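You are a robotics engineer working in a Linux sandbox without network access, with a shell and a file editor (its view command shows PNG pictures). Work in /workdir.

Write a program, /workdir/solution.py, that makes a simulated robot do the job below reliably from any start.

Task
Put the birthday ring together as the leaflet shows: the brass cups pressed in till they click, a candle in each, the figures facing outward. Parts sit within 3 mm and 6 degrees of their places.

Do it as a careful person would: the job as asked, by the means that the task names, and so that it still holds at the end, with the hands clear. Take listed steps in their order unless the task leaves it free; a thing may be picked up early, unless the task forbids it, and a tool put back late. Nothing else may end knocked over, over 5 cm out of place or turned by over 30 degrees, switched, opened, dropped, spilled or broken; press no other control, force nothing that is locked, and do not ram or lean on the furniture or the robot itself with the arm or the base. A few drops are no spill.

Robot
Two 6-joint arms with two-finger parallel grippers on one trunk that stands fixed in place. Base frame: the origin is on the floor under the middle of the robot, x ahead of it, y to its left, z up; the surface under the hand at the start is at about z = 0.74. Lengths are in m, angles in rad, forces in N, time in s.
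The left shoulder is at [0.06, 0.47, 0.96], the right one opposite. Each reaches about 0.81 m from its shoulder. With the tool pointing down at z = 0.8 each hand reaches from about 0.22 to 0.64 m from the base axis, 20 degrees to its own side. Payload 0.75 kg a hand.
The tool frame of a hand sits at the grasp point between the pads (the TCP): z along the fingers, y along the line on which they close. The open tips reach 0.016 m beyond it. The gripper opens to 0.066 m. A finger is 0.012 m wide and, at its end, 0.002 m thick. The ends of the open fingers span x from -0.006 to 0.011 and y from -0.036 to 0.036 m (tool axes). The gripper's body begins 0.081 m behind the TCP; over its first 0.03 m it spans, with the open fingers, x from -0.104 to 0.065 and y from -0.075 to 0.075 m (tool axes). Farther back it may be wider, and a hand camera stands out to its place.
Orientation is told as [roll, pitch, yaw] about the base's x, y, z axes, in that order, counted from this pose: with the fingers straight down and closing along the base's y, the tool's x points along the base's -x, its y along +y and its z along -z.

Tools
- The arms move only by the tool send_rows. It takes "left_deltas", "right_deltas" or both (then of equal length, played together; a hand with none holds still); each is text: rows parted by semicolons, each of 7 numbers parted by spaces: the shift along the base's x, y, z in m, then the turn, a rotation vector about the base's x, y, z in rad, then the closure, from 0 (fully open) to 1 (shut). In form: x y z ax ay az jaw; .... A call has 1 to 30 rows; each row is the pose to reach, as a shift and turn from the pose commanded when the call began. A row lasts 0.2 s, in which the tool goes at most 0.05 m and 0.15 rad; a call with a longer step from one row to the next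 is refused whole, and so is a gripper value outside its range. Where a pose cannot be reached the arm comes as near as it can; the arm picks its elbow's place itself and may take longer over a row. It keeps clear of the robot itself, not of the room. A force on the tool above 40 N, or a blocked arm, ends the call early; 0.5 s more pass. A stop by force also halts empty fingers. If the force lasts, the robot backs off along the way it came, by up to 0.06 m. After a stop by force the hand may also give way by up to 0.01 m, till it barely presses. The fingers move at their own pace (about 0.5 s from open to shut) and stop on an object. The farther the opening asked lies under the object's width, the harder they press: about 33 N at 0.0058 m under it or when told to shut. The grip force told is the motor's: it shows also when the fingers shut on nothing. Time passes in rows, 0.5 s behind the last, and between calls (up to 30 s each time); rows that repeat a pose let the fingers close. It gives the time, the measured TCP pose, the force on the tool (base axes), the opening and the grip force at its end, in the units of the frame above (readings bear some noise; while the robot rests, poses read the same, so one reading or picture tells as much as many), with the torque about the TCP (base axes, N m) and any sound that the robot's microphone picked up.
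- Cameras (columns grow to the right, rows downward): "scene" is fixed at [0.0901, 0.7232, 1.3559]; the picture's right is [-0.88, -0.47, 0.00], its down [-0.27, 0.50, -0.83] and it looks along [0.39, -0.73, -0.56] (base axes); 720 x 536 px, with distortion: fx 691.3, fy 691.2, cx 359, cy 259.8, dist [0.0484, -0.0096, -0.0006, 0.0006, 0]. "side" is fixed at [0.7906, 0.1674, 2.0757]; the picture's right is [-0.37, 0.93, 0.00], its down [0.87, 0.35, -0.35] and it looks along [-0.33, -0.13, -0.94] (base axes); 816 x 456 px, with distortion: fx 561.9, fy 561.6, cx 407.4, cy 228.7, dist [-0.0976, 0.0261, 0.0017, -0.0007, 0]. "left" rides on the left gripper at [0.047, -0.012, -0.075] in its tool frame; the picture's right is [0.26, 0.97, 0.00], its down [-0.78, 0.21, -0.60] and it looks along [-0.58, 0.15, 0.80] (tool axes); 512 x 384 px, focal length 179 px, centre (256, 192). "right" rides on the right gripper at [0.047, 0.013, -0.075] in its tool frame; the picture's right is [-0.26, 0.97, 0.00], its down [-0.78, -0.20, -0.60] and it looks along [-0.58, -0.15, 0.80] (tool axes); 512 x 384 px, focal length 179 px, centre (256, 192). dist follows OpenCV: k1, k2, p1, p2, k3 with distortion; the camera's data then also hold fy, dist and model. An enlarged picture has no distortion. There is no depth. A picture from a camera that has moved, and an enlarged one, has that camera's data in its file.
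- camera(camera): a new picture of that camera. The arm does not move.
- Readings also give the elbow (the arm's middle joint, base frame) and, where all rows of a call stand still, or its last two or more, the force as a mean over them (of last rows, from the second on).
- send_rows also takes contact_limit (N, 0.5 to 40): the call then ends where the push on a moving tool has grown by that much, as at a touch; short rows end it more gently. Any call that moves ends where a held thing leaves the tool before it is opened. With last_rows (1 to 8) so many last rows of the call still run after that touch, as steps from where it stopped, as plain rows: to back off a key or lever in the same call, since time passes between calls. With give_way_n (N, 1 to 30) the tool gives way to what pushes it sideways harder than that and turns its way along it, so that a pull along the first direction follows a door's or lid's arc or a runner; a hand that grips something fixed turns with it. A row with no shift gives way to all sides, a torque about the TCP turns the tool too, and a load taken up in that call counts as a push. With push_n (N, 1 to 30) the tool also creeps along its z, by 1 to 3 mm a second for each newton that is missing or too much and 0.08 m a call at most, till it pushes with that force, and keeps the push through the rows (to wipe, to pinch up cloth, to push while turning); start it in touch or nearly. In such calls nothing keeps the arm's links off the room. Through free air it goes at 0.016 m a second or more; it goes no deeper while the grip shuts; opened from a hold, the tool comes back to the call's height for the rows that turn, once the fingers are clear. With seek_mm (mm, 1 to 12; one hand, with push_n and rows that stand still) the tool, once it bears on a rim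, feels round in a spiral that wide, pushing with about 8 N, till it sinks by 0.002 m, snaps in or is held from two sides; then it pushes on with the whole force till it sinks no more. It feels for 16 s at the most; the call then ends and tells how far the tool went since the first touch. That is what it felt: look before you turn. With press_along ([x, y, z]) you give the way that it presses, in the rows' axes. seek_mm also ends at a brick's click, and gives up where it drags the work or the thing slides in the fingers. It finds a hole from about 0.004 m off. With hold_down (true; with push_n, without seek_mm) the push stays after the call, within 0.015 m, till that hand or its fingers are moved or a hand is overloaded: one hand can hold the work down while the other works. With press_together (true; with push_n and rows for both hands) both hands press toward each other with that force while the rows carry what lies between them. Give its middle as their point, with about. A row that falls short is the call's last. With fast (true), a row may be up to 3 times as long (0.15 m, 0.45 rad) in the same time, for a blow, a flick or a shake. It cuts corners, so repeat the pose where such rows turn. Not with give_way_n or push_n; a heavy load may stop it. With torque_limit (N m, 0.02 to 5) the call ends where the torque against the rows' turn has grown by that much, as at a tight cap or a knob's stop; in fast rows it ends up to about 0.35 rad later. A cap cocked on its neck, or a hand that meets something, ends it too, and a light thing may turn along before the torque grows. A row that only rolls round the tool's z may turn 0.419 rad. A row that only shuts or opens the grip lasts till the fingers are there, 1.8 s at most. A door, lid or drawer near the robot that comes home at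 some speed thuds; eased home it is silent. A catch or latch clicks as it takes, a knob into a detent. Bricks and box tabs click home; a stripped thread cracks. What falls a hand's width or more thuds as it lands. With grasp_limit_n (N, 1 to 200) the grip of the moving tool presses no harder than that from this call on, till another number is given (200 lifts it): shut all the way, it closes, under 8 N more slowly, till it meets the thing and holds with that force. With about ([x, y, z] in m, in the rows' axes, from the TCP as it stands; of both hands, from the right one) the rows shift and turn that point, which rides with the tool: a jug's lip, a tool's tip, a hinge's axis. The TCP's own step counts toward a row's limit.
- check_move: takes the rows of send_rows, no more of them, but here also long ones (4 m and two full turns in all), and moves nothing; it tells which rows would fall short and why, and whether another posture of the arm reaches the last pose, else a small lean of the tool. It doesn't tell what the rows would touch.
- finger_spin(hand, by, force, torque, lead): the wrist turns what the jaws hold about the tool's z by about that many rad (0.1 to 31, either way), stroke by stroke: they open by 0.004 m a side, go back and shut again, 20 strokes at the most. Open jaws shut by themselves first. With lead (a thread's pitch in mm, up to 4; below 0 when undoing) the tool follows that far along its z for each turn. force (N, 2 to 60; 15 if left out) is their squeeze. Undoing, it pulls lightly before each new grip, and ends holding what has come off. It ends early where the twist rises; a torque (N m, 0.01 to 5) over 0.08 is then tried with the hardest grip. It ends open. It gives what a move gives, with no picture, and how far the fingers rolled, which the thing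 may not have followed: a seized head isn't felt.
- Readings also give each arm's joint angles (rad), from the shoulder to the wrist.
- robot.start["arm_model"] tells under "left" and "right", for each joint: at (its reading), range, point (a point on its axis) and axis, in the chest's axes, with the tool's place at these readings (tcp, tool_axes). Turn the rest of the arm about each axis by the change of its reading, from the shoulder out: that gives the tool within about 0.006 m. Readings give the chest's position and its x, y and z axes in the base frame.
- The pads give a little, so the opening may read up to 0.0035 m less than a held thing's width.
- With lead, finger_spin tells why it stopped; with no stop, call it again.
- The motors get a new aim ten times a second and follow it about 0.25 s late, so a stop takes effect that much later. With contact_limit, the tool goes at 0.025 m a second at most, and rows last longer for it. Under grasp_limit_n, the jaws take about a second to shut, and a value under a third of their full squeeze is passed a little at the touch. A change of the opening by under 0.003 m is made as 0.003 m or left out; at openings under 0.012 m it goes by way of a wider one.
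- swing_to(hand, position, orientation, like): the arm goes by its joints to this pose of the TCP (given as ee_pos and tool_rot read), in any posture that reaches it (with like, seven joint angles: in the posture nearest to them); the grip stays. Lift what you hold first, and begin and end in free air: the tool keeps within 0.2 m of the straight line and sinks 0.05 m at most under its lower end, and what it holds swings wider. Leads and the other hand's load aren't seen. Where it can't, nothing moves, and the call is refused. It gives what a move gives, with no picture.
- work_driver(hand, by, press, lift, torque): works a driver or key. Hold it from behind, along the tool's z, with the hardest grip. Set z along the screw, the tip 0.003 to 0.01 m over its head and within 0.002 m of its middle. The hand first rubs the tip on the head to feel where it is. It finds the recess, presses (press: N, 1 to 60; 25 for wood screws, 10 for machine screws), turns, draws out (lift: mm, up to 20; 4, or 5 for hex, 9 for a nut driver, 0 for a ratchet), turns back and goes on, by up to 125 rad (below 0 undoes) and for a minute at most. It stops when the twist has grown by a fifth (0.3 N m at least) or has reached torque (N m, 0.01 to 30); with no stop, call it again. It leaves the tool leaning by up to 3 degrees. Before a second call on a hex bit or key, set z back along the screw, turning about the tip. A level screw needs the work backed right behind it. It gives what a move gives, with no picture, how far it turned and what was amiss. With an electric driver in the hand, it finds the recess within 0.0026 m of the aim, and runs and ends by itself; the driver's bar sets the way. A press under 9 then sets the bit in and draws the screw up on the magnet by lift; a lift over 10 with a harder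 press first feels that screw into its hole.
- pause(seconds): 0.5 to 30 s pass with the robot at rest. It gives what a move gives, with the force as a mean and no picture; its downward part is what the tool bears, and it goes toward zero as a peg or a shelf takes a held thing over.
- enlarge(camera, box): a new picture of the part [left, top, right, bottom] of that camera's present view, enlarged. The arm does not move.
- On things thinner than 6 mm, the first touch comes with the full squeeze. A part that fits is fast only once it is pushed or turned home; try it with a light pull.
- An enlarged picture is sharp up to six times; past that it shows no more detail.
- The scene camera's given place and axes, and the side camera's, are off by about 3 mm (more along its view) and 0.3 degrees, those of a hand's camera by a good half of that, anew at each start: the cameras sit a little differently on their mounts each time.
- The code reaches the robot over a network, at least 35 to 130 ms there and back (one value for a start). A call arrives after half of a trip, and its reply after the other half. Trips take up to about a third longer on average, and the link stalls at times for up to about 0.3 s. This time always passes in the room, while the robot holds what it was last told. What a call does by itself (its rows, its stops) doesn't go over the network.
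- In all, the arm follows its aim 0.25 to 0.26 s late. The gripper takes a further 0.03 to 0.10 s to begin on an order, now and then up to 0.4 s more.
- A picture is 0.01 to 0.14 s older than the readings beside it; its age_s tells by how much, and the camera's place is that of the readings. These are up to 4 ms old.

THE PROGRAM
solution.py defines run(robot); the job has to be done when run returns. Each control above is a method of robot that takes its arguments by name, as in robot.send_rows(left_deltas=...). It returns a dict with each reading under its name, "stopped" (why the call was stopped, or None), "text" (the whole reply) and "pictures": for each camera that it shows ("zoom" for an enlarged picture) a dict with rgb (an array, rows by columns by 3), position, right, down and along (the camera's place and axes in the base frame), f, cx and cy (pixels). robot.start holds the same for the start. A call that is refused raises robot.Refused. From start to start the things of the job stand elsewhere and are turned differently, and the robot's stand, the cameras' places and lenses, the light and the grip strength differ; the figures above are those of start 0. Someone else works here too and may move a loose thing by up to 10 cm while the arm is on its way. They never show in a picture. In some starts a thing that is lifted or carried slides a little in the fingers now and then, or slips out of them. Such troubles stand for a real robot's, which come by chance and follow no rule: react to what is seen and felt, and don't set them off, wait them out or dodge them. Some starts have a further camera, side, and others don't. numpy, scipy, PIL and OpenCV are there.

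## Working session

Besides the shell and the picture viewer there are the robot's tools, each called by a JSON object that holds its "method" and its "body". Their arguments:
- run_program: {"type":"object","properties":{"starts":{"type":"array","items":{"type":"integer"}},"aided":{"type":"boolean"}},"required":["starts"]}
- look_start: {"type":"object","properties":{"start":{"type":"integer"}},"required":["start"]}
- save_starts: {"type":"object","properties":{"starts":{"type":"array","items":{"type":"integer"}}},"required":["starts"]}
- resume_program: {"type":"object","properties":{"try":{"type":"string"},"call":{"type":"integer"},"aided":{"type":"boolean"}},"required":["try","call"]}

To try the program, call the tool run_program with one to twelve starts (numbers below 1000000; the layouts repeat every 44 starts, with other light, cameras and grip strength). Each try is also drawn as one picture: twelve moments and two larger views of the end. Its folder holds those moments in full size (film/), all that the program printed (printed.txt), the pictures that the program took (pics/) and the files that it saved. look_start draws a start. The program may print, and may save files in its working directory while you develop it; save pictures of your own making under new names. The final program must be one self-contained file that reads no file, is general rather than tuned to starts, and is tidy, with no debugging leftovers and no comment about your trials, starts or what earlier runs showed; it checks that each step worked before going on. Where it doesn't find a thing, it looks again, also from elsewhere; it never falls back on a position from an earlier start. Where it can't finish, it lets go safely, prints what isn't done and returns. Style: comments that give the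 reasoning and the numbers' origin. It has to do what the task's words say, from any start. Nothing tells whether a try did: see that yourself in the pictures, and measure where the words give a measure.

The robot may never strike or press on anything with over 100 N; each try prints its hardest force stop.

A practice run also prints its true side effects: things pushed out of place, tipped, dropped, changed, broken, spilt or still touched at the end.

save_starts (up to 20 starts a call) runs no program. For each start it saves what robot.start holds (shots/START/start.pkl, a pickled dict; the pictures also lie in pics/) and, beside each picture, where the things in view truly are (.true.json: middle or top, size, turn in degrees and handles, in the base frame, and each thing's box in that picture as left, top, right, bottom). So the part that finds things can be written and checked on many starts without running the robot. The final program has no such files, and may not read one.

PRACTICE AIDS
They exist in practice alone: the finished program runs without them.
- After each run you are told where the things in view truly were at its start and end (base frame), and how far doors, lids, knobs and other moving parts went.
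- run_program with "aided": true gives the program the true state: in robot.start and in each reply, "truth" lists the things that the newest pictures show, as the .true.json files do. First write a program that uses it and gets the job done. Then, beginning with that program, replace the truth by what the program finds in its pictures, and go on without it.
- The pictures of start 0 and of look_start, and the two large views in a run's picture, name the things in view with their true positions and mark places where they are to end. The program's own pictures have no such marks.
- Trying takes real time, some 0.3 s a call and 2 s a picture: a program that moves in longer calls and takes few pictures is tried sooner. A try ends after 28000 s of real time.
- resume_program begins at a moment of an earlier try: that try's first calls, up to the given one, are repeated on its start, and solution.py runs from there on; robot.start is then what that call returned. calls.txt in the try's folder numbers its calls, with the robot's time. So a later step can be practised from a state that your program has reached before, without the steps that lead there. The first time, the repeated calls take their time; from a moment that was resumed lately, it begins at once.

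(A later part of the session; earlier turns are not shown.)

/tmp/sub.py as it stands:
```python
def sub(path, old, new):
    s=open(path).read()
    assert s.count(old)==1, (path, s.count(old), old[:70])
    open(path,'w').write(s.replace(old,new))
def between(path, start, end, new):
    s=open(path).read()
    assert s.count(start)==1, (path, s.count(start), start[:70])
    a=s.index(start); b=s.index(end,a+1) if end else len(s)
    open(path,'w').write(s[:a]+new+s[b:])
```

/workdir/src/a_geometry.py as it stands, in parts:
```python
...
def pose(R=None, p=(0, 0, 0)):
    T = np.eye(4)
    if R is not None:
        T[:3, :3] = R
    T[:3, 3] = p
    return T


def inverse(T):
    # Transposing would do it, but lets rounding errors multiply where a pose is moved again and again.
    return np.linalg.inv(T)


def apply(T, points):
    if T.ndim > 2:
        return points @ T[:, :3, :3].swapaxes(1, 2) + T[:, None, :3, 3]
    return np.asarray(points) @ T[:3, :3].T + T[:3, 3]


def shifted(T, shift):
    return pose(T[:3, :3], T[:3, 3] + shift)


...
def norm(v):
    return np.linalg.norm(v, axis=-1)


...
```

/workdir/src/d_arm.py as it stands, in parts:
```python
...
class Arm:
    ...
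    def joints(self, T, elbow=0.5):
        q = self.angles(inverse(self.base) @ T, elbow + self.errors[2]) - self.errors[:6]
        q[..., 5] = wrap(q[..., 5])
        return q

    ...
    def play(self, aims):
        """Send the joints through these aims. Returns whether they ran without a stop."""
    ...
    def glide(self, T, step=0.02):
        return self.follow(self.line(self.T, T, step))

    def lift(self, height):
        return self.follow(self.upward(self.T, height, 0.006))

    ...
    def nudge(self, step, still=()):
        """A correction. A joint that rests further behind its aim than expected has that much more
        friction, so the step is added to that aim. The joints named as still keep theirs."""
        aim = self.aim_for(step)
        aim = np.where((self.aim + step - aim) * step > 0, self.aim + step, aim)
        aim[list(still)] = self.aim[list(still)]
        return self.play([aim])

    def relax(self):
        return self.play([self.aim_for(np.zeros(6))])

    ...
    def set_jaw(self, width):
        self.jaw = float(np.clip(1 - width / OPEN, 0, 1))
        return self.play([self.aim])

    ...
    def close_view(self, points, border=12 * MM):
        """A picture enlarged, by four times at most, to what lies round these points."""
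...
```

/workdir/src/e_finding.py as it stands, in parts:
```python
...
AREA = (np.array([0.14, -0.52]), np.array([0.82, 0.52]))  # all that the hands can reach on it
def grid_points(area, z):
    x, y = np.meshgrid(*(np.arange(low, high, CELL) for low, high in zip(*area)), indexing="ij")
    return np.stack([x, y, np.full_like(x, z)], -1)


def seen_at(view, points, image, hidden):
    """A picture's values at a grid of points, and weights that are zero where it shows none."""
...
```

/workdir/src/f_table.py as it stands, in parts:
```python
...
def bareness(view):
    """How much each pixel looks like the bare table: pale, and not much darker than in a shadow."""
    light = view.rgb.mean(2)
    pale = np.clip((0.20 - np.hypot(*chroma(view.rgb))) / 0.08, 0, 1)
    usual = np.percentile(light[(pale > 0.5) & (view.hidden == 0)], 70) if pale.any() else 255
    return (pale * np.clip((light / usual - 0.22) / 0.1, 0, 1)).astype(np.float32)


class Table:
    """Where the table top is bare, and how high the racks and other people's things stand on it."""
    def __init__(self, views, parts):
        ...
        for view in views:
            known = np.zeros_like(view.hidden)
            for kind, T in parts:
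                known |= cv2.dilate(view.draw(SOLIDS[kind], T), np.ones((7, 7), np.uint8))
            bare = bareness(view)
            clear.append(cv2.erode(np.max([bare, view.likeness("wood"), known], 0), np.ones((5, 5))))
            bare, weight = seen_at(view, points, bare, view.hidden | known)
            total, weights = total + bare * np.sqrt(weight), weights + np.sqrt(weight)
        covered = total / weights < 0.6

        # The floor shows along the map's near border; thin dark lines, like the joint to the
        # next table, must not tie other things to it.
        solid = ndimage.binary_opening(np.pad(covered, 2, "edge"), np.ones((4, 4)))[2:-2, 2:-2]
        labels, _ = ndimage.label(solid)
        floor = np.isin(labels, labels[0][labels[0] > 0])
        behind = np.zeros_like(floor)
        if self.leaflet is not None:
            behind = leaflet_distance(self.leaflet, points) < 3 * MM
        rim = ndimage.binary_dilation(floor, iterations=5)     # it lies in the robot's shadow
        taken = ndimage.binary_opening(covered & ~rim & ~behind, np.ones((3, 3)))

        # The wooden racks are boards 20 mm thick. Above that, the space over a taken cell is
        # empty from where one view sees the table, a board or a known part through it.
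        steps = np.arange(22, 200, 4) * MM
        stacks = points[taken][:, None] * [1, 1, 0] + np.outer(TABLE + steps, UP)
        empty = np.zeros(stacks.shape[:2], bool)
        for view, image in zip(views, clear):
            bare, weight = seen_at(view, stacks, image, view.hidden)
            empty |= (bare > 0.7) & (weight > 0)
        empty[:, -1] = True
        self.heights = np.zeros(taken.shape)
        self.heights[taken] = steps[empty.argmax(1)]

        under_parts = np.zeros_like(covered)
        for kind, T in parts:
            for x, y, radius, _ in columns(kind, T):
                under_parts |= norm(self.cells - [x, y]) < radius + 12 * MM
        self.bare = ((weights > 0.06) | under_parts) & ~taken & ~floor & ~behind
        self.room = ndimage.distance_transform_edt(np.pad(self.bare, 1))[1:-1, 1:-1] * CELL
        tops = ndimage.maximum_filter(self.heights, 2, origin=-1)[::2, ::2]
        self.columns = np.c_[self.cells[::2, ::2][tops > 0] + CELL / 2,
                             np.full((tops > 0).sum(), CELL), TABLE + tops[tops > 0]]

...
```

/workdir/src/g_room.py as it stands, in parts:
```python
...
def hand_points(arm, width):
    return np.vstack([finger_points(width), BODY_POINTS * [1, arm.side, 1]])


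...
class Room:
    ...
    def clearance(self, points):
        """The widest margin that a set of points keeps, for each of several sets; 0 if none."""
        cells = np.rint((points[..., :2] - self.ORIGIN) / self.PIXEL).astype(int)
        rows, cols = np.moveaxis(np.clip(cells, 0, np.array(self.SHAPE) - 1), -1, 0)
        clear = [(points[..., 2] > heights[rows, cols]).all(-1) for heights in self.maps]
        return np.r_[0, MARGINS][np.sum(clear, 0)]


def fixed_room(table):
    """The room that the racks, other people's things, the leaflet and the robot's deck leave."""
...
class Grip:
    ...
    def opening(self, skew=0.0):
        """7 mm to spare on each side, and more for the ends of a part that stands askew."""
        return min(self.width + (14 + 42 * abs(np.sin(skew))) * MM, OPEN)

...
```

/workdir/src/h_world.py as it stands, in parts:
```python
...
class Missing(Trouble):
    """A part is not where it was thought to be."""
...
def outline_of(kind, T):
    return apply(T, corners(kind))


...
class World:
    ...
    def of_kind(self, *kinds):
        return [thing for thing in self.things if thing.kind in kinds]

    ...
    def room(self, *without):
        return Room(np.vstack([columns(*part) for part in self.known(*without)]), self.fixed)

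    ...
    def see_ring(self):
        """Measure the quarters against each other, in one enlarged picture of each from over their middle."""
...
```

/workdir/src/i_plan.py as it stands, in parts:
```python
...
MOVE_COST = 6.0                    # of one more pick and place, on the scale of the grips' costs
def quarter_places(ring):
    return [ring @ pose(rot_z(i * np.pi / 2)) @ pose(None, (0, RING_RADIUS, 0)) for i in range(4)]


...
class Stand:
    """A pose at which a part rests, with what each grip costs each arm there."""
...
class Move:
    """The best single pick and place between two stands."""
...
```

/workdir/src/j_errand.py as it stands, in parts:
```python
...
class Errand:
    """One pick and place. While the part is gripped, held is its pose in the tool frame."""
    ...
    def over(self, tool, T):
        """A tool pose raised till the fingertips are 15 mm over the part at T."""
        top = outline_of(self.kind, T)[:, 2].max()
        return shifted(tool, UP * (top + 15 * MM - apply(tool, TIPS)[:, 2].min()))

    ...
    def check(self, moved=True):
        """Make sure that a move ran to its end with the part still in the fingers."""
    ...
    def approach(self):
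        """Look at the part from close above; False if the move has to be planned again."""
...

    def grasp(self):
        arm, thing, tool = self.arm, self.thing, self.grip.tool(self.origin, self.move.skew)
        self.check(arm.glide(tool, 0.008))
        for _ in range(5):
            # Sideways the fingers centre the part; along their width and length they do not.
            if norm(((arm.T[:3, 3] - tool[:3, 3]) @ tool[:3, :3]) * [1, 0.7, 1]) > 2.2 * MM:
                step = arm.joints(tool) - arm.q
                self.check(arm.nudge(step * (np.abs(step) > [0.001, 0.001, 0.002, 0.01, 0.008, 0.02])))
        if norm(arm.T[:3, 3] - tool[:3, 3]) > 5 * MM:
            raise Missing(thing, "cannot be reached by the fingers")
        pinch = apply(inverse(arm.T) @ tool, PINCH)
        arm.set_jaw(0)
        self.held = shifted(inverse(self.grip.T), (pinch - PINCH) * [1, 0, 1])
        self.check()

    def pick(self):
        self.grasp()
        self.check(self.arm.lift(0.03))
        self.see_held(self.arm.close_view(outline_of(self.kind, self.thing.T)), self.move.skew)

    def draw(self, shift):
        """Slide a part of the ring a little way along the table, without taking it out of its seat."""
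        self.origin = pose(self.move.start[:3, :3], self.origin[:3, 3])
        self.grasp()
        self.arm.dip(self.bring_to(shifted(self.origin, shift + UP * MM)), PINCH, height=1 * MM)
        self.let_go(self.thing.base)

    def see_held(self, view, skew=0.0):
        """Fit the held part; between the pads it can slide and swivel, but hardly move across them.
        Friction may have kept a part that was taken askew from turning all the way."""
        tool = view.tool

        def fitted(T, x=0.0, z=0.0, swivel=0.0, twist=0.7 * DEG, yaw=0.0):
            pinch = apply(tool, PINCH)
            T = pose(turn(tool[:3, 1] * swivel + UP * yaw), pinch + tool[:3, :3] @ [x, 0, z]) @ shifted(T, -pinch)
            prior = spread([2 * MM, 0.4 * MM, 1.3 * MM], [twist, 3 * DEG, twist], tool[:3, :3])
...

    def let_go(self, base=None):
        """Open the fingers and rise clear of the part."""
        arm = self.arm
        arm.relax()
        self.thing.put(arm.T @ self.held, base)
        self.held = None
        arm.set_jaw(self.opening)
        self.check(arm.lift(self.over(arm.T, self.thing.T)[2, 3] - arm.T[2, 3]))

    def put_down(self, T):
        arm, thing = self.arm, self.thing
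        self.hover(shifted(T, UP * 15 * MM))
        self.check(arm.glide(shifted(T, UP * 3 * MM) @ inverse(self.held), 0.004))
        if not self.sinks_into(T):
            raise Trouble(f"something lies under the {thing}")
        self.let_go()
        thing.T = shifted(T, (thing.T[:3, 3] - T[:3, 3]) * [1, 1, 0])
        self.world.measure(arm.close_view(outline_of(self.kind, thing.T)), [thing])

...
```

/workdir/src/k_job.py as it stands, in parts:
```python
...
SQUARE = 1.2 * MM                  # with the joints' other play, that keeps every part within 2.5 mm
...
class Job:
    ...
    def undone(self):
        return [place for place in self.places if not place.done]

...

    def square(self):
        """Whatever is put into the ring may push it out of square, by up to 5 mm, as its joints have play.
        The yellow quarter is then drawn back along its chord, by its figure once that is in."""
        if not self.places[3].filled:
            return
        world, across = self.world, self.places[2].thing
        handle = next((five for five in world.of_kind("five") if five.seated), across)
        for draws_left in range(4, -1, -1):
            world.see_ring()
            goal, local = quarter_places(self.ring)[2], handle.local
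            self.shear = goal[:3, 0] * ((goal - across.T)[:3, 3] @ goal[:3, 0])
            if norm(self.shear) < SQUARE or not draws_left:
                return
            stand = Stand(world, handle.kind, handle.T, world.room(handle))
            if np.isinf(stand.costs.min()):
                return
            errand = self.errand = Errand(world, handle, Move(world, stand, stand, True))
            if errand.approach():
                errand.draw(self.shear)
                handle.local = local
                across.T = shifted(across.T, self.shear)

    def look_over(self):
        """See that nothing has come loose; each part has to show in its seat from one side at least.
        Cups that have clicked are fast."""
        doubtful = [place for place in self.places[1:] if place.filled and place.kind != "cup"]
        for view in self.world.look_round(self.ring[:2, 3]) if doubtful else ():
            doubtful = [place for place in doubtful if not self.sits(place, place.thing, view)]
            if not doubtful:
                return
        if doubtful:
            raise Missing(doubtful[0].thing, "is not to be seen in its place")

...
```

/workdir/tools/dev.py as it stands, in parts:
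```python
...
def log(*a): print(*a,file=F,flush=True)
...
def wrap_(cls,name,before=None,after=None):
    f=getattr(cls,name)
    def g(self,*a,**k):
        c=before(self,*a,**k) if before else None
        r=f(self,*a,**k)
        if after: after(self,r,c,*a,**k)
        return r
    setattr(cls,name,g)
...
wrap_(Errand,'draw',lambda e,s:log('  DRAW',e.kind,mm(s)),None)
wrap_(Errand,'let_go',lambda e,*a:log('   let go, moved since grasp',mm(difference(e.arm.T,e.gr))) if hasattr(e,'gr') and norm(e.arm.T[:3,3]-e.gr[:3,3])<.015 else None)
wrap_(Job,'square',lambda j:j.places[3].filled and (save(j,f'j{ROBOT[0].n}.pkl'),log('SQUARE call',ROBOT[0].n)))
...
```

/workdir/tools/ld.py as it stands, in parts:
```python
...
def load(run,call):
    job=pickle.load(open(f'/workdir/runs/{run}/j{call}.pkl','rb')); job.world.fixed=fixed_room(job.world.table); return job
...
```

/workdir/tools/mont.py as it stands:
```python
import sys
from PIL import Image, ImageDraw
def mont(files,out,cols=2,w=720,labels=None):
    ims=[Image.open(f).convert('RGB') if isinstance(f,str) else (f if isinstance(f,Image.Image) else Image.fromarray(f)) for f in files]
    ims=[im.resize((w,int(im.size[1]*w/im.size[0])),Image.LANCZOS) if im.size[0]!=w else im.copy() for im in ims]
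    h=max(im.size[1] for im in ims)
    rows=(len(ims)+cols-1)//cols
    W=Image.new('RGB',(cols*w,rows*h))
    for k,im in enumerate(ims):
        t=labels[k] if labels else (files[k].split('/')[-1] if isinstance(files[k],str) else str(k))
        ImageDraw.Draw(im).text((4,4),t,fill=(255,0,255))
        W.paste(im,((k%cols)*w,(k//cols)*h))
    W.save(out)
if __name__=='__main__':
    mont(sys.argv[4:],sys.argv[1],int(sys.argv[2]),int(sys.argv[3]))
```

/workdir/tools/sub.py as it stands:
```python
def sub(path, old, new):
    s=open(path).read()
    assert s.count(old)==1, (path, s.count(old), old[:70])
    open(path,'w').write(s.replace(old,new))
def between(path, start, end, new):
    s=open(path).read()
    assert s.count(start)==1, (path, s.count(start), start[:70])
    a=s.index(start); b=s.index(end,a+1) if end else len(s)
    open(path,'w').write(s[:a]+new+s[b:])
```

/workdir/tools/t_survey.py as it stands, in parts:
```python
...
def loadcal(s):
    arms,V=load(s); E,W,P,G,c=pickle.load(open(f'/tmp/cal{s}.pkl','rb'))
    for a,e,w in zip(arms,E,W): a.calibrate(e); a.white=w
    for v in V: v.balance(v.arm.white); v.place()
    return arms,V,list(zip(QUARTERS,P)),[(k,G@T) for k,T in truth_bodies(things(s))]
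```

```bash
cd /workdir && cat > /tmp/w/ortho.py <<'E'
import sys; sys.path[:0]=['/workdir/tools']
from t_survey import *
from f_table import *
fs=[]
for s in (0,1,7,8,10,18,24,29,37,41):
    arms,V,Q,TB=loadcal(s)
    pts=grid_points(AREA,TABLE); rgb=0; w=0; dark=0; tot=0
    for v in V:
        c,wt=seen_at(v,pts,v.rgb,v.hidden); wt=np.sqrt(wt); rgb=rgb+c*wt[...,None]; w=w+wt
        b,_=seen_at(v,pts,bareness(v),v.hidden); tot=tot+b*wt
    im=np.hstack([(rgb/(w[...,None]+1e-6))[::-1,::-1,::-1][:,200:],np.dstack([255*tot/(w+1e-6)]*3)[::-1,::-1][:,200:]]).clip(0,255).astype(np.uint8)
    f=f'/tmp/w/or_{s}.png'; cv2.imwrite(f,im); fs.append(f)
print(*fs)
E
rm -f /tmp/w/m.png; python3 tools/mont.py /tmp/w/m.png 4 440 $(python3 /tmp/w/ortho.py)
```

```text
(no output)
```

View /tmp/w/m.png

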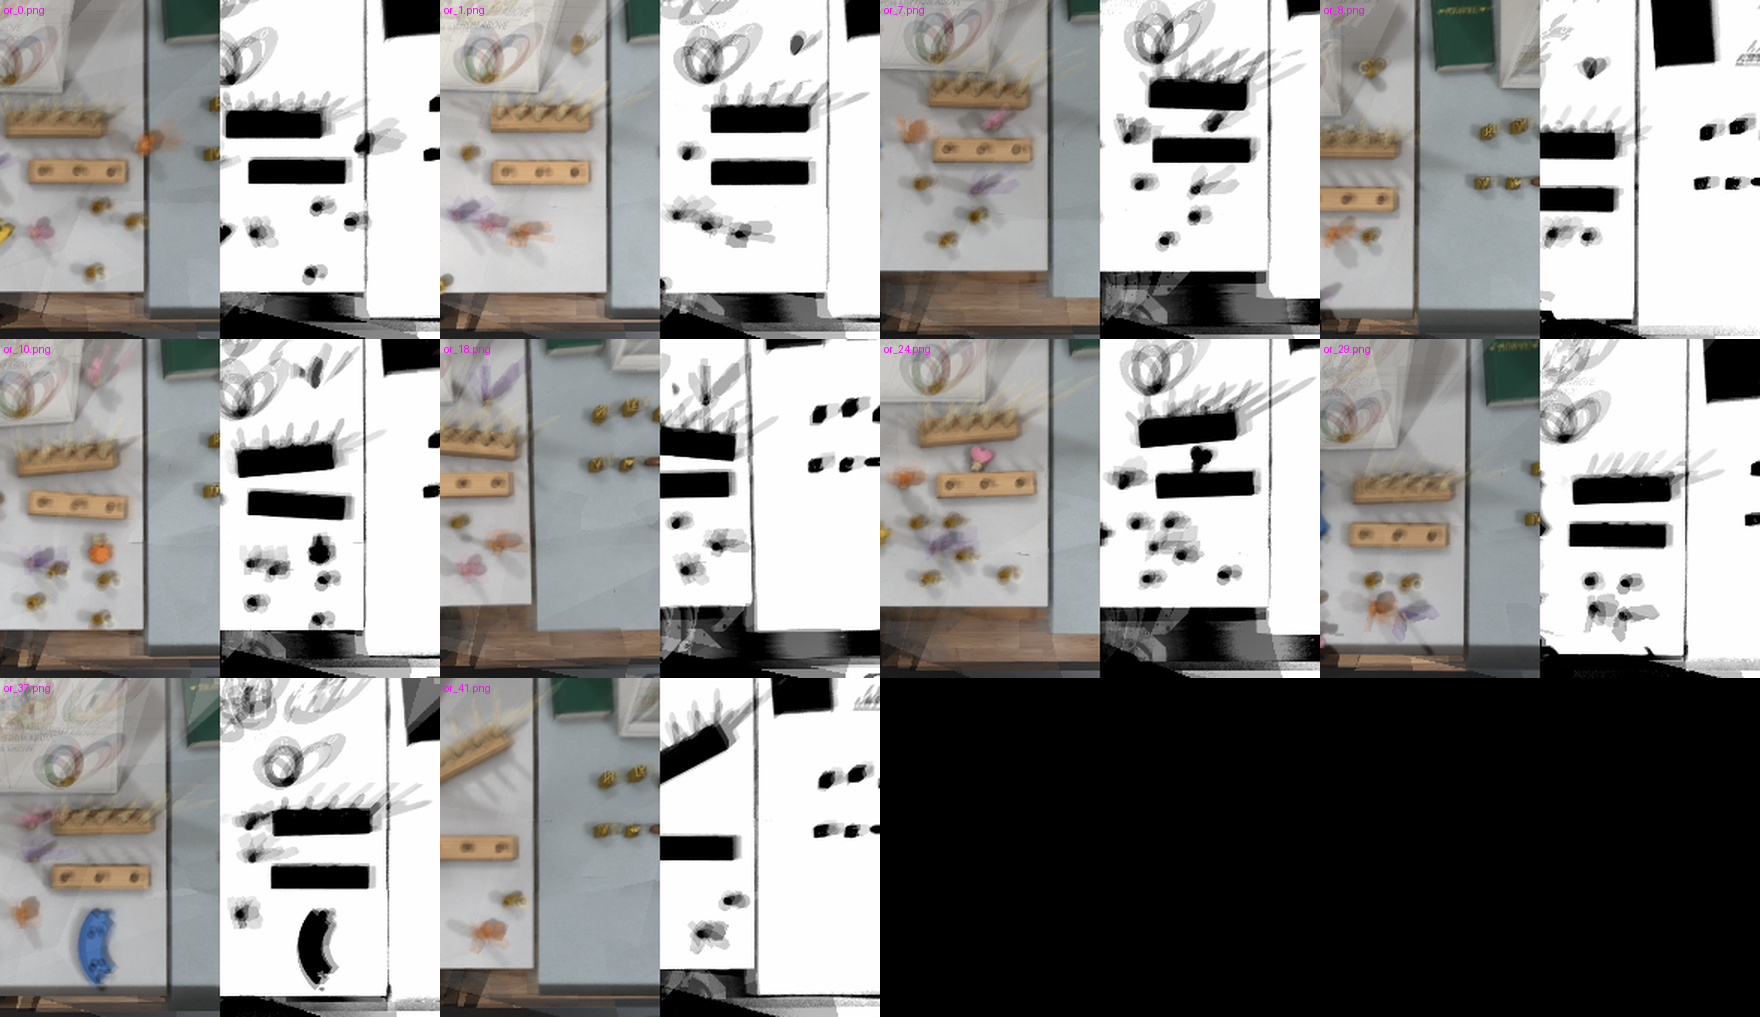

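```bash
cd /workdir && python3 - <<'E'
import sys; sys.path[:0]=['tools']
from sub import *
sub('src/f_table.py','''        covered = total / weights < 0.6
''','''        share = total / weights
        covered = share < 0.6

        # The gap to the next table shows only as a faint line, but a cup set down on it would tip.
        # So lines are sought that are under 2 cm wide and run straight ahead for 18 cm.
        dips = ndimage.maximum_filter(ndimage.grey_closing(share, (1, 7)) - share, (1, 3))
        gap = ndimage.median_filter(dips, (61, 1)) > 0.08
        gap = ndimage.binary_dilation(gap, np.ones((61, 3)))
''')
sub('src/f_table.py','''        # The floor shows along the map's near border; thin dark lines, like the joint to the
        # next table, must not tie other things to it.
''','''        # The floor shows along the map's near border; thin dark lines must not tie things to it.
''')
sub('src/f_table.py','& ~taken & ~floor & ~behind\n','& ~taken & ~floor & ~behind & ~gap\n')
E
cat > /tmp/w/ortho.py <<'E'
import sys; sys.path[:0]=['/workdir/tools']
from t_survey import *
from f_table import *
fs=[]
for s in (0,1,7,8,10,18,24,29,37,41):
    arms,V,Q,TB=loadcal(s)
    t=Table(V,Q+TB[4:])
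    im=np.dstack([t.bare*200,t.bare*200,t.bare*200]).astype(np.uint8); im[t.heights>0]=(0,0,255)
    f=f'/tmp/w/or_{s}.png'; cv2.imwrite(f,im[::-1,::-1]); fs.append(f)
print(*fs)
E
rm -f /tmp/w/m.png; python3 tools/mont.py /tmp/w/m.png 4 347 $(python3 /tmp/w/ortho.py)
```

```text
(no output)
```

View /tmp/w/m.png

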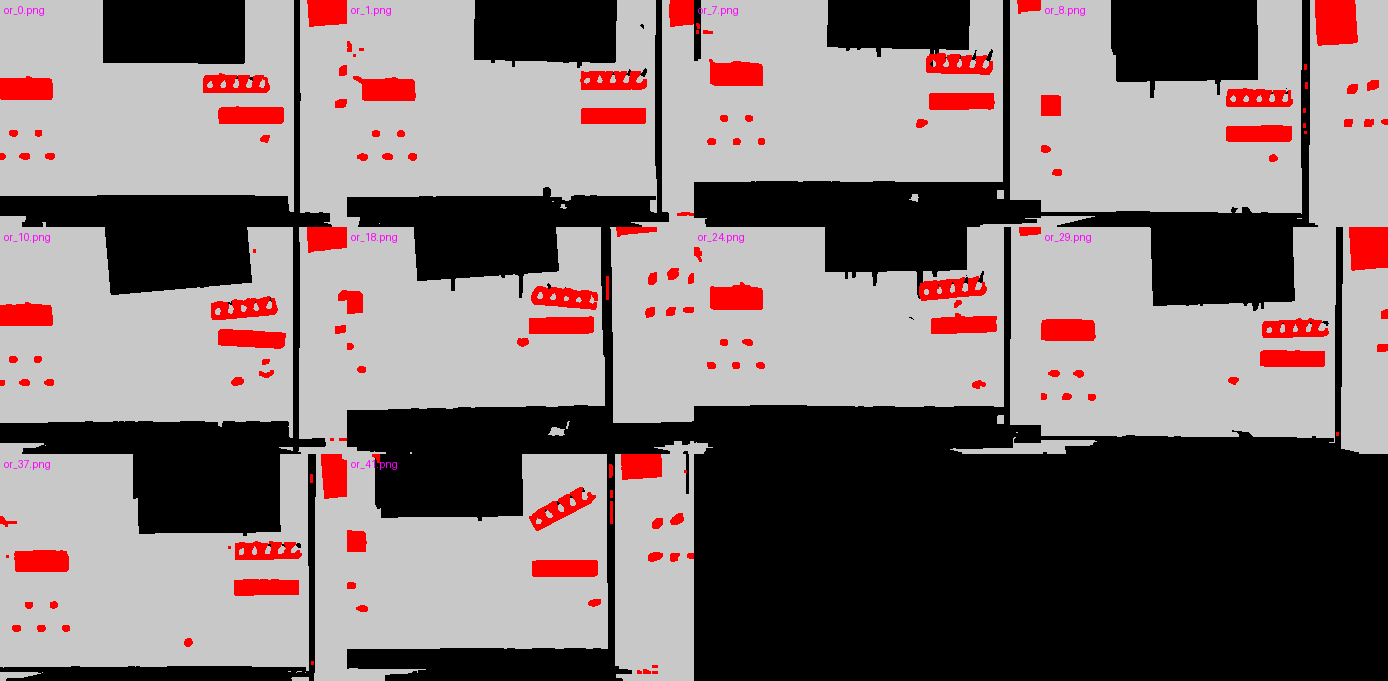

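```bash
cd /workdir && python3 - <<'E'
import sys; sys.path[:0]=['tools']
from sub import *
blk='''
        # The gap to the next table shows only as a faint line, but a cup set down on it would tip.
        # So lines are sought that are under 2 cm wide and run straight ahead for 18 cm.
        dips = ndimage.maximum_filter(ndimage.grey_closing(share, (1, 7)) - share, (1, 3))
        gap = ndimage.median_filter(dips, (61, 1)) > 0.08
        gap = ndimage.binary_dilation(gap, np.ones((61, 3)))
'''
sub('src/f_table.py',blk,'')
sub('src/f_table.py','''        taken = ndimage.binary_opening(covered & ~rim & ~behind, np.ones((3, 3)))
''','''        taken = ndimage.binary_opening(covered & ~rim & ~behind, np.ones((3, 3)))

        # The gap to the next table shows only as a faint line, but a cup set down on it would tip.
        # So lines are sought that are under 2 cm wide and run straight ahead for 18 cm.
        dips = ndimage.maximum_filter(ndimage.grey_closing(share, (1, 7)) - share, (1, 3)) * ~behind
        gap = ndimage.binary_dilation(ndimage.median_filter(dips, (61, 1)) > 0.08, np.ones((61, 3)))
''')
E
cat > /tmp/w/feas.py <<'E'
import sys,glob,pickle; sys.path[:0]=['/workdir/src','/workdir/tools']
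from k_job import *
for f in sorted(glob.glob('/workdir/runs/0[3-5]*_start*/end.pkl')):
    try: job=pickle.load(open(f,'rb'))
    except Exception as e: continue
    w=job.world
    if job.undone(): continue
    w.fixed=fixed_room(w.table); y=job.places[2].thing; five=w.of_kind('five')[0]
    out=[]
    for t in [p.thing for p in job.places[:4]]+[five]:
        s=Stand(w,t.kind,t.T,w.room(t)); i,j=np.unravel_index(s.costs.argmin(),s.costs.shape)
        g=GRIPS[t.kind][j]; a=w.arms[i]
        cl=w.room(t).clearance(apply(s.poses[i][j]@g.T,hand_points(a,g.opening())))
        out.append('%s %.1f lean %d cl %.0f'%(t.kind,s.costs.min(),g.lean,cl*1000))
    print(f.split('/')[-2],*out,sep=' | ')
E
python3 /tmp/w/feas.py
```

```text
030_start3 | blue 1.1 lean -8 cl 12 | green 4.4 lean -16 cl 5 | yellow 1.0 lean 0 cl 12 | red 8.6 lean 0 cl 8 | five 0.4 lean 0 cl 18
030_start4 | blue 3.9 lean -8 cl 5 | green 9.7 lean -8 cl 3 | yellow 1.7 lean 0 cl 8 | red 1.0 lean -8 cl 12 | five 0.3 lean 0 cl 18
030_start5 | blue 1.5 lean 8 cl 8 | green 4.3 lean -16 cl 5 | yellow 5.2 lean 0 cl 8 | red 1.1 lean -16 cl 12 | five 2.0 lean -16 cl 8
030_start6 | blue 1.5 lean 0 cl 12 | green 9.8 lean 0 cl 3 | yellow 1.6 lean -8 cl 8 | red 2.1 lean 0 cl 8 | five 0.3 lean 0 cl 18
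032_start6 | blue 1.2 lean 0 cl 12 | green 4.0 lean 0 cl 5 | yellow 3.5 lean 0 cl 5 | red 2.1 lean 0 cl 8 | five 0.3 lean 0 cl 18
032_start7 | blue 1.3 lean -8 cl 12 | green 9.9 lean -8 cl 3 | yellow 14.7 lean -8 cl 3 | red 0.9 lean -8 cl 12 | five 2.8 lean -16 cl 8
035_start7 | blue 1.3 lean 0 cl 12 | green 9.7 lean 0 cl 3 | yellow 9.7 lean -8 cl 3 | red 0.8 lean 0 cl 12 | five 2.7 lean -16 cl 8
035_start8 | blue 10.0 lean -8 cl 3 | green 4.6 lean -16 cl 5 | yellow 1.6 lean -8 cl 8 | red 0.9 lean -16 cl 12 | five 0.4 lean 0 cl 18
035_start9 | blue 2.4 lean 0 cl 8 | green 6.9 lean -24 cl 5 | yellow 1.5 lean 0 cl 8 | red 1.1 lean -8 cl 12 | five 0.4 lean 0 cl 18
036_start11 | blue 0.8 lean 0 cl 12 | green 4.7 lean -24 cl 5 | yellow 3.3 lean 0 cl 8 | red 1.0 lean -16 cl 12 | five 0.8 lean -8 cl 12
036_start12 | blue 1.6 lean -8 cl 12 | green 9.7 lean -8 cl 3 | yellow 1.9 lean 0 cl 8 | red 0.9 lean -8 cl 12 | five 0.3 lean 0 cl 18
036_start13 | blue 0.9 lean -8 cl 12 | green 4.2 lean -16 cl 5 | yellow 36.5 lean -16 cl 2 | red 1.0 lean -16 cl 12 | five 5.7 lean -20 cl 5
036_start14 | blue 0.8 lean -8 cl 12 | green 4.4 lean -16 cl 5 | yellow 1.4 lean -8 cl 8 | red 18.0 lean 8 cl 3 | five 0.3 lean 0 cl 18
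036_start15 | blue 9.7 lean -8 cl 3 | green 9.7 lean -8 cl 3 | yellow 1.5 lean 0 cl 8 | red 1.1 lean -8 cl 12 | five 0.4 lean 0 cl 18
036_start16 | blue 1.7 lean 0 cl 8 | green 4.4 lean -16 cl 5 | yellow 1.7 lean 0 cl 8 | red 39.8 lean 16 cl 2 | five 0.4 lean 0 cl 18
036_start17 | blue 4.2 lean -16 cl 5 | green 9.7 lean -8 cl 3 | yellow 1.5 lean 0 cl 8 | red 1.1 lean -8 cl 12 | five 0.4 lean 0 cl 18
041_start10 | blue 4.2 lean -16 cl 5 | green 9.8 lean -8 cl 3 | yellow 1.6 lean 0 cl 8 | red 1.1 lean -8 cl 12 | five 0.4 lean 0 cl 18
042_start18 | blue 0.7 lean 0 cl 12 | green 9.9 lean -8 cl 3 | yellow 37.2 lean 8 cl 2 | red 1.4 lean -8 cl 8 | five 5.8 lean -20 cl 5
042_start19 | blue 3.4 lean 0 cl 5 | green 4.6 lean -16 cl 5 | yellow 3.6 lean -16 cl 5 | red 0.9 lean -16 cl 12 | five 0.7 lean -8 cl 12
042_start20 | blue 2.6 lean -8 cl 8 | green 4.7 lean -16 cl 5 | yellow 9.9 lean -8 cl 3 | red 2.2 lean 0 cl 8 | five 1.3 lean 0 cl 8
042_start21 | blue 4.3 lean -16 cl 5 | green 9.7 lean 0 cl 3 | yellow 1.7 lean 0 cl 8 | red 0.9 lean 0 cl 12 | five 0.3 lean 0 cl 18
042_start22 | blue 2.0 lean 0 cl 8 | green 9.6 lean -8 cl 3 | yellow 1.2 lean 0 cl 12 | red 0.9 lean -8 cl 12 | five 0.3 lean 0 cl 18
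042_start23 | blue 1.9 lean 0 cl 8 | green 9.7 lean -8 cl 3 | yellow 1.9 lean 0 cl 8 | red 1.9 lean 0 cl 8 | five 0.3 lean 0 cl 18
042_start24 | blue 1.0 lean -8 cl 12 | green 9.8 lean -8 cl 3 | yellow 39.4 lean -8 cl 2 | red 1.0 lean -8 cl 12 | five 6.7 lean -35 cl 5
042_start25 | blue 4.2 lean -16 cl 5 | green 9.8 lean -8 cl 3 | yellow 1.6 lean 0 cl 8 | red 1.1 lean -8 cl 12 | five 0.4 lean 0 cl 18
043_start26 | blue 4.2 lean -16 cl 5 | green 9.8 lean -8 cl 3 | yellow 1.6 lean 0 cl 8 | red 1.1 lean -8 cl 12 | five 0.4 lean 0 cl 18
043_start27 | blue 4.0 lean 0 cl 8 | green 9.8 lean -8 cl 3 | yellow 1.6 lean 0 cl 8 | red 1.1 lean -8 cl 12 | five 0.4 lean 0 cl 18
043_start28 | blue 1.1 lean -8 cl 12 | green 9.7 lean -8 cl 3 | yellow 2.1 lean 0 cl 8 | red 9.9 lean -8 cl 3 | five 0.3 lean 0 cl 18
043_start29 | blue 4.6 lean 8 cl 5 | green 9.7 lean 0 cl 3 | yellow 1.7 lean 0 cl 8 | red 1.0 lean -8 cl 12 | five 0.3 lean 0 cl 18
043_start30 | blue 0.8 lean -8 cl 12 | green 4.2 lean -16 cl 5 | yellow 2.6 lean -8 cl 8 | red 0.9 lean -16 cl 12 | five 0.3 lean 0 cl 18
043_start31 | blue 4.5 lean -16 cl 5 | green 4.6 lean -16 cl 5 | yellow 2.6 lean -8 cl 8 | red 1.0 lean -16 cl 12 | five 0.3 lean 0 cl 18
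043_start32 | blue 1.0 lean -8 cl 12 | green 9.8 lean -8 cl 3 | yellow 15.1 lean 8 cl 3 | red 1.0 lean -8 cl 12 | five 2.4 lean -16 cl 8
043_start33 | blue 7.8 lean 8 cl 5 | green 9.8 lean -8 cl 3 | yellow 1.6 lean 0 cl 8 | red 1.1 lean -8 cl 12 | five 0.4 lean 0 cl 18
043_start34 | blue 4.2 lean -16 cl 5 | green 9.8 lean -8 cl 3 | yellow 1.6 lean 0 cl 8 | red 1.1 lean -8 cl 12 | five 0.4 lean 0 cl 18
044_start35 | blue 1.9 lean 0 cl 8 | green 4.2 lean -16 cl 5 | yellow 1.6 lean 0 cl 8 | red 36.2 lean -8 cl 2 | five 0.4 lean 0 cl 18
044_start36 | blue 0.7 lean 0 cl 12 | green 4.4 lean -16 cl 5 | yellow 4.5 lean 8 cl 5 | red 1.7 lean 0 cl 8 | five 0.8 lean -8 cl 12
044_start37 | blue 1.4 lean -8 cl 12 | green 4.5 lean -16 cl 5 | yellow 1.7 lean -8 cl 8 | red 1.1 lean -8 cl 12 | five 0.3 lean 0 cl 18
044_start38 | blue 1.4 lean -8 cl 12 | green 9.8 lean -8 cl 3 | yellow 1.9 lean 0 cl 8 | red 0.7 lean 0 cl 12 | five 0.3 lean 0 cl 18
044_start39 | blue 2.3 lean -16 cl 8 | green 9.7 lean -8 cl 3 | yellow 1.7 lean 0 cl 8 | red 1.0 lean -8 cl 12 | five 0.3 lean 0 cl 18
044_start40 | blue 4.2 lean -16 cl 5 | green 9.8 lean -8 cl 3 | yellow 1.6 lean 0 cl 8 | red 1.1 lean -8 cl 12 | five 0.4 lean 0 cl 18
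044_start41 | blue 0.7 lean 0 cl 12 | green 4.3 lean -16 cl 5 | yellow 10.7 lean -16 cl 3 | red 1.0 lean 0 cl 12 | five 1.8 lean -16 cl 8
044_start42 | blue 4.2 lean -16 cl 5 | green 4.3 lean -16 cl 5 | yellow 1.4 lean 0 cl 8 | red 1.2 lean 0 cl 12 | five 0.3 lean 0 cl 18
044_start43 | blue 1.3 lean -8 cl 12 | green 9.7 lean -8 cl 3 | yellow 9.7 lean -8 cl 3 | red 0.9 lean -8 cl 12 | five 2.6 lean -16 cl 8
054_start0 | blue 1.3 lean -8 cl 12 | green 9.7 lean -8 cl 3 | yellow 1.9 lean 0 cl 8 | red 0.7 lean 0 cl 12 | five 0.3 lean 0 cl 18
054_start13 | blue 0.9 lean -8 cl 12 | green 4.3 lean -16 cl 5 | yellow 37.9 lean -8 cl 2 | red 1.0 lean -16 cl 12 | five 6.4 lean -20 cl 5
054_start4 | blue 2.0 lean -8 cl 8 | green 9.6 lean 0 cl 3 | yellow 1.6 lean -8 cl 8 | red 1.0 lean -8 cl 12 | five 0.3 lean 0 cl 18
```

```bash
cd /workdir && python3 - <<'E'
import sys; sys.path[:0]=['tools']
from sub import *
between('src/j_errand.py','''    def grasp(self):''','''    def see_held''','''    def grasp(self):
        """Shut the fingers on the part; returns its pose in the tool frame."""
        arm, tool = self.arm, self.grip.tool(self.origin, self.move.skew)
        self.check(arm.glide(tool, 0.008))
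        for _ in range(5):
            # Sideways the fingers centre the part; along their width and length they do not.
            if norm(((arm.T[:3, 3] - tool[:3, 3]) @ tool[:3, :3]) * [1, 0.7, 1]) > 2.2 * MM:
                step = arm.joints(tool) - arm.q
                self.check(arm.nudge(step * (np.abs(step) > [0.001, 0.001, 0.002, 0.01, 0.008, 0.02])))
        if norm(arm.T[:3, 3] - tool[:3, 3]) > 5 * MM:
            raise Missing(self.thing, "cannot be reached by the fingers")
        pinch = apply(inverse(arm.T) @ tool, PINCH)
        arm.set_jaw(0)
        return shifted(inverse(self.grip.T), (pinch - PINCH) * [1, 0, 1])

    def open_up(self):
        """Open the fingers and rise clear of the part."""
        arm = self.arm
        arm.set_jaw(self.opening)
        self.check(arm.lift(self.over(arm.T, self.thing.T)[2, 3] - arm.T[2, 3]))

    def draw(self, shift):
        """Slide a part of the ring a little way along the table, without taking it out of its seat."""
        self.origin = pose(self.move.start[:3, :3], self.origin[:3, 3])
        tool = shifted(self.origin, shift + UP * MM) @ inverse(self.grasp())
        self.check(self.arm.dip(tool, PINCH, height=1 * MM) and self.arm.relax())
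        self.open_up()

    def pick(self):
        self.held = self.grasp()
        self.check()
        self.check(self.arm.lift(0.03))
        self.see_held(self.arm.close_view(outline_of(self.kind, self.thing.T)), self.move.skew)

''')
between('src/j_errand.py','''    def let_go(self''','''    def put_down''','''    def let_go(self, base=None):
        self.arm.relax()
        self.thing.put(self.arm.T @ self.held, base)
        self.held = None
        self.open_up()

''')
between('src/k_job.py','''    def square(self):''','''    def look_over''','''    def square(self):
        """Whatever is put into the ring may push it out of square, by up to 5 mm, as its joints have play.
        The yellow quarter is then drawn back along its chord; where that is much easier, by its figure."""
        if not self.places[3].filled:
            return
        world, across = self.world, self.places[2].thing
        handles = [across] + [five for five in world.of_kind("five") if five.seated]
        for draws_left in range(4, -1, -1):
            world.see_ring()
            goal = quarter_places(self.ring)[2]
            self.shear = goal[:3, 0] * ((goal - across.T)[:3, 3] @ goal[:3, 0])
            if norm(self.shear) < SQUARE or not draws_left:
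                return
            stands = {thing: Stand(world, thing.kind, thing.T, world.room(thing), MOVE_COST * (thing is not across))
                      for thing in handles}
            handle = min(stands, key=lambda thing: stands[thing].costs.min())
            if np.isinf(stands[handle].costs.min()):
                return
            errand = self.errand = Errand(world, handle, Move(world, stands[handle], stands[handle], True))
            seat = handle.local
            if errand.approach():
                errand.draw(self.shear)
                handle.local = seat
                across.T = shifted(across.T, self.shear)

''')
sub('tools/dev.py',"wrap_(Errand,'let_go',lambda e,*a:log('   let go","wrap_(Errand,'open_up',lambda e,*a:log('   let go")
E
sed -n 215,257p runs/054_start14/log.txt | cut -c1-200; rm -f /tmp/w/m.png;  python3 tools/mont.py /tmp/w/m.png 4 400 runs/054_start14/o07[7-9]* runs/054_start14/o08[0-8]*
```

```text
   find flower 18 [98 97 0.337,-0.278] [47 36 0.565,0.479 L]
   find heart 18 [99 89 0.335,0.064]
   find cup 18 [94 69 0.558,-0.497 L] [97 58 0.667,-0.502 L] [99 56 0.604,0.398 L] [99 49 0.628,0.421 L] [66 63 0.556,-0.484 L] [75 47 0.694,0.080 L]
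   find candle 18 [99 100 0.598,-0.153] [99 100 0.613,-0.230] [99 100 0.620,-0.268] [99 100 0.605,-0.191] [99 99 0.589,-0.115] [78 100 0.621,-0.268]
   find blue 36 [95 94 0.361,0.009] [48 22 0.314,-0.034]
   find green 36 [90 85 0.330,-0.105] [47 39 0.323,-0.041]
   find yellow 36 [96 95 0.443,-0.135] [56 23 0.380,-0.148]
   find red 36 [84 82 0.474,-0.021]
   find five 36 [100 84 0.437,-0.225]
   find flower 36 [99 97 0.336,-0.278] [45 29 0.563,0.474 L]
   find heart 36 [99 86 0.335,0.065]
   find cup 36 [93 63 0.558,-0.497 L] [97 57 0.656,-0.513 L] [100 47 0.604,0.398 L] [65 66 0.567,-0.515 L] [90 43 0.713,0.043 L] [85 43 0.645,-0.494]
   find candle 36 [100 100 0.590,-0.114] [100 100 0.613,-0.230] [100 100 0.621,-0.268] [100 99 0.605,-0.191] [100 98 0.597,-0.153] [68 26 0.721,0.092]
SURVEY five 0.437,-0.225 y137; flower 0.336,-0.278 y135; heart 0.335,0.065 y44; cup 0.645,-0.494; candle 0.590,-0.114; candle 0.613,-0.230; candle 0.621,-0.268; candle 0.605,-0.191; candle 0.597,-0.15
STEP call 650 t 995 a cup in the red quarter ring [402.  -62.4] 30
  pick cup right lean 16 w 25.0 final True  [ 645.1 -493.6] -> [483.7 -53.1] elbow 1.15 1.13 
   fit o89 cup 0.02/123 [-0.4 -0.4  0.   0.  -0.  -0. ]
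     refit o90 cup 0.10/126 [ 4.9 -2.   0.  -0.  -0.  -0. ]
PRINT Looking again, since the cup is not where it was.
GIVE UP holds False w 38.9
FIND AGAIN cup call 656
   find cup 3 [85 54 0.657,-0.512 L] [68 29 0.555,-0.502 L] [57 24 0.639,-0.511 L]
   find cup 6 [86 54 0.658,-0.514 L] [66 34 0.554,-0.503 L]
   find blue 18 [95 94 0.362,0.009] [48 19 0.314,-0.034]
   find green 18 [89 90 0.330,-0.104] [48 38 0.322,-0.037]
   find yellow 18 [94 92 0.443,-0.135] [55 22 0.380,-0.148]
   find red 18 [84 81 0.474,-0.022]
   find five 18 [99 86 0.436,-0.224]
   find flower 18 [97 97 0.336,-0.278] [46 24 0.608,0.445 L]
   find heart 18 [99 88 0.335,0.065]
   find cup 18 [96 74 0.668,-0.519 L] [92 56 0.554,-0.490] [99 51 0.604,0.397 L] [74 65 0.559,-0.501 L] [99 41 0.618,0.414] [87 43 0.697,0.067 L]
   find candle 18 [99 100 0.620,-0.268] [99 100 0.612,-0.230] [99 99 0.604,-0.191] [100 98 0.596,-0.153] [99 95 0.588,-0.115] [61 80 0.595,-0.226]
   find blue 36 [95 93 0.362,0.009] [46 15 0.427,0.033]
   find green 36 [89 91 0.330,-0.104] [48 38 0.322,-0.037]
   find yellow 36 [94 95 0.443,-0.135] [56 37 0.380,-0.144]
   find red 36 [84 83 0.474,-0.022]
   find five 36 [100 79 0.437,-0.224]
   find flower 36 [98 98 0.337,-0.278] [48 23 0.596,0.453 L]
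   find heart 36 [99 91 0.335,0.065]
   find cup 36 [93 65 0.558,-0.498 L] [97 57 0.667,-0.502 L] [100 48 0.603,0.398 L] [100 41 0.603,0.405 L] [95 43 0.623,0.424 L] [80 41 0.699,0.086 L]
   find candle 36 [100 100 0.597,-0.153] [100 100 0.590,-0.115] [100 100 0.620,-0.268] [100 100 0.612,-0.230] [100 98 0.604,-0.191] [73 100 0.621,-0.268]
SURVEY five 0.437,-0.224 y137; flower 0.337,-0.278 y137; heart 0.335,0.065 y44; cup 0.667,-0.502 LYING; candle 0.597,-0.153; candle 0.590,-0.115; candle 0.620,-0.268; candle 0.612,-0.230; candle 0.604
STEP call 807 t 1290 a cup in the red quarter ring [402.9 -62.3] 30
```

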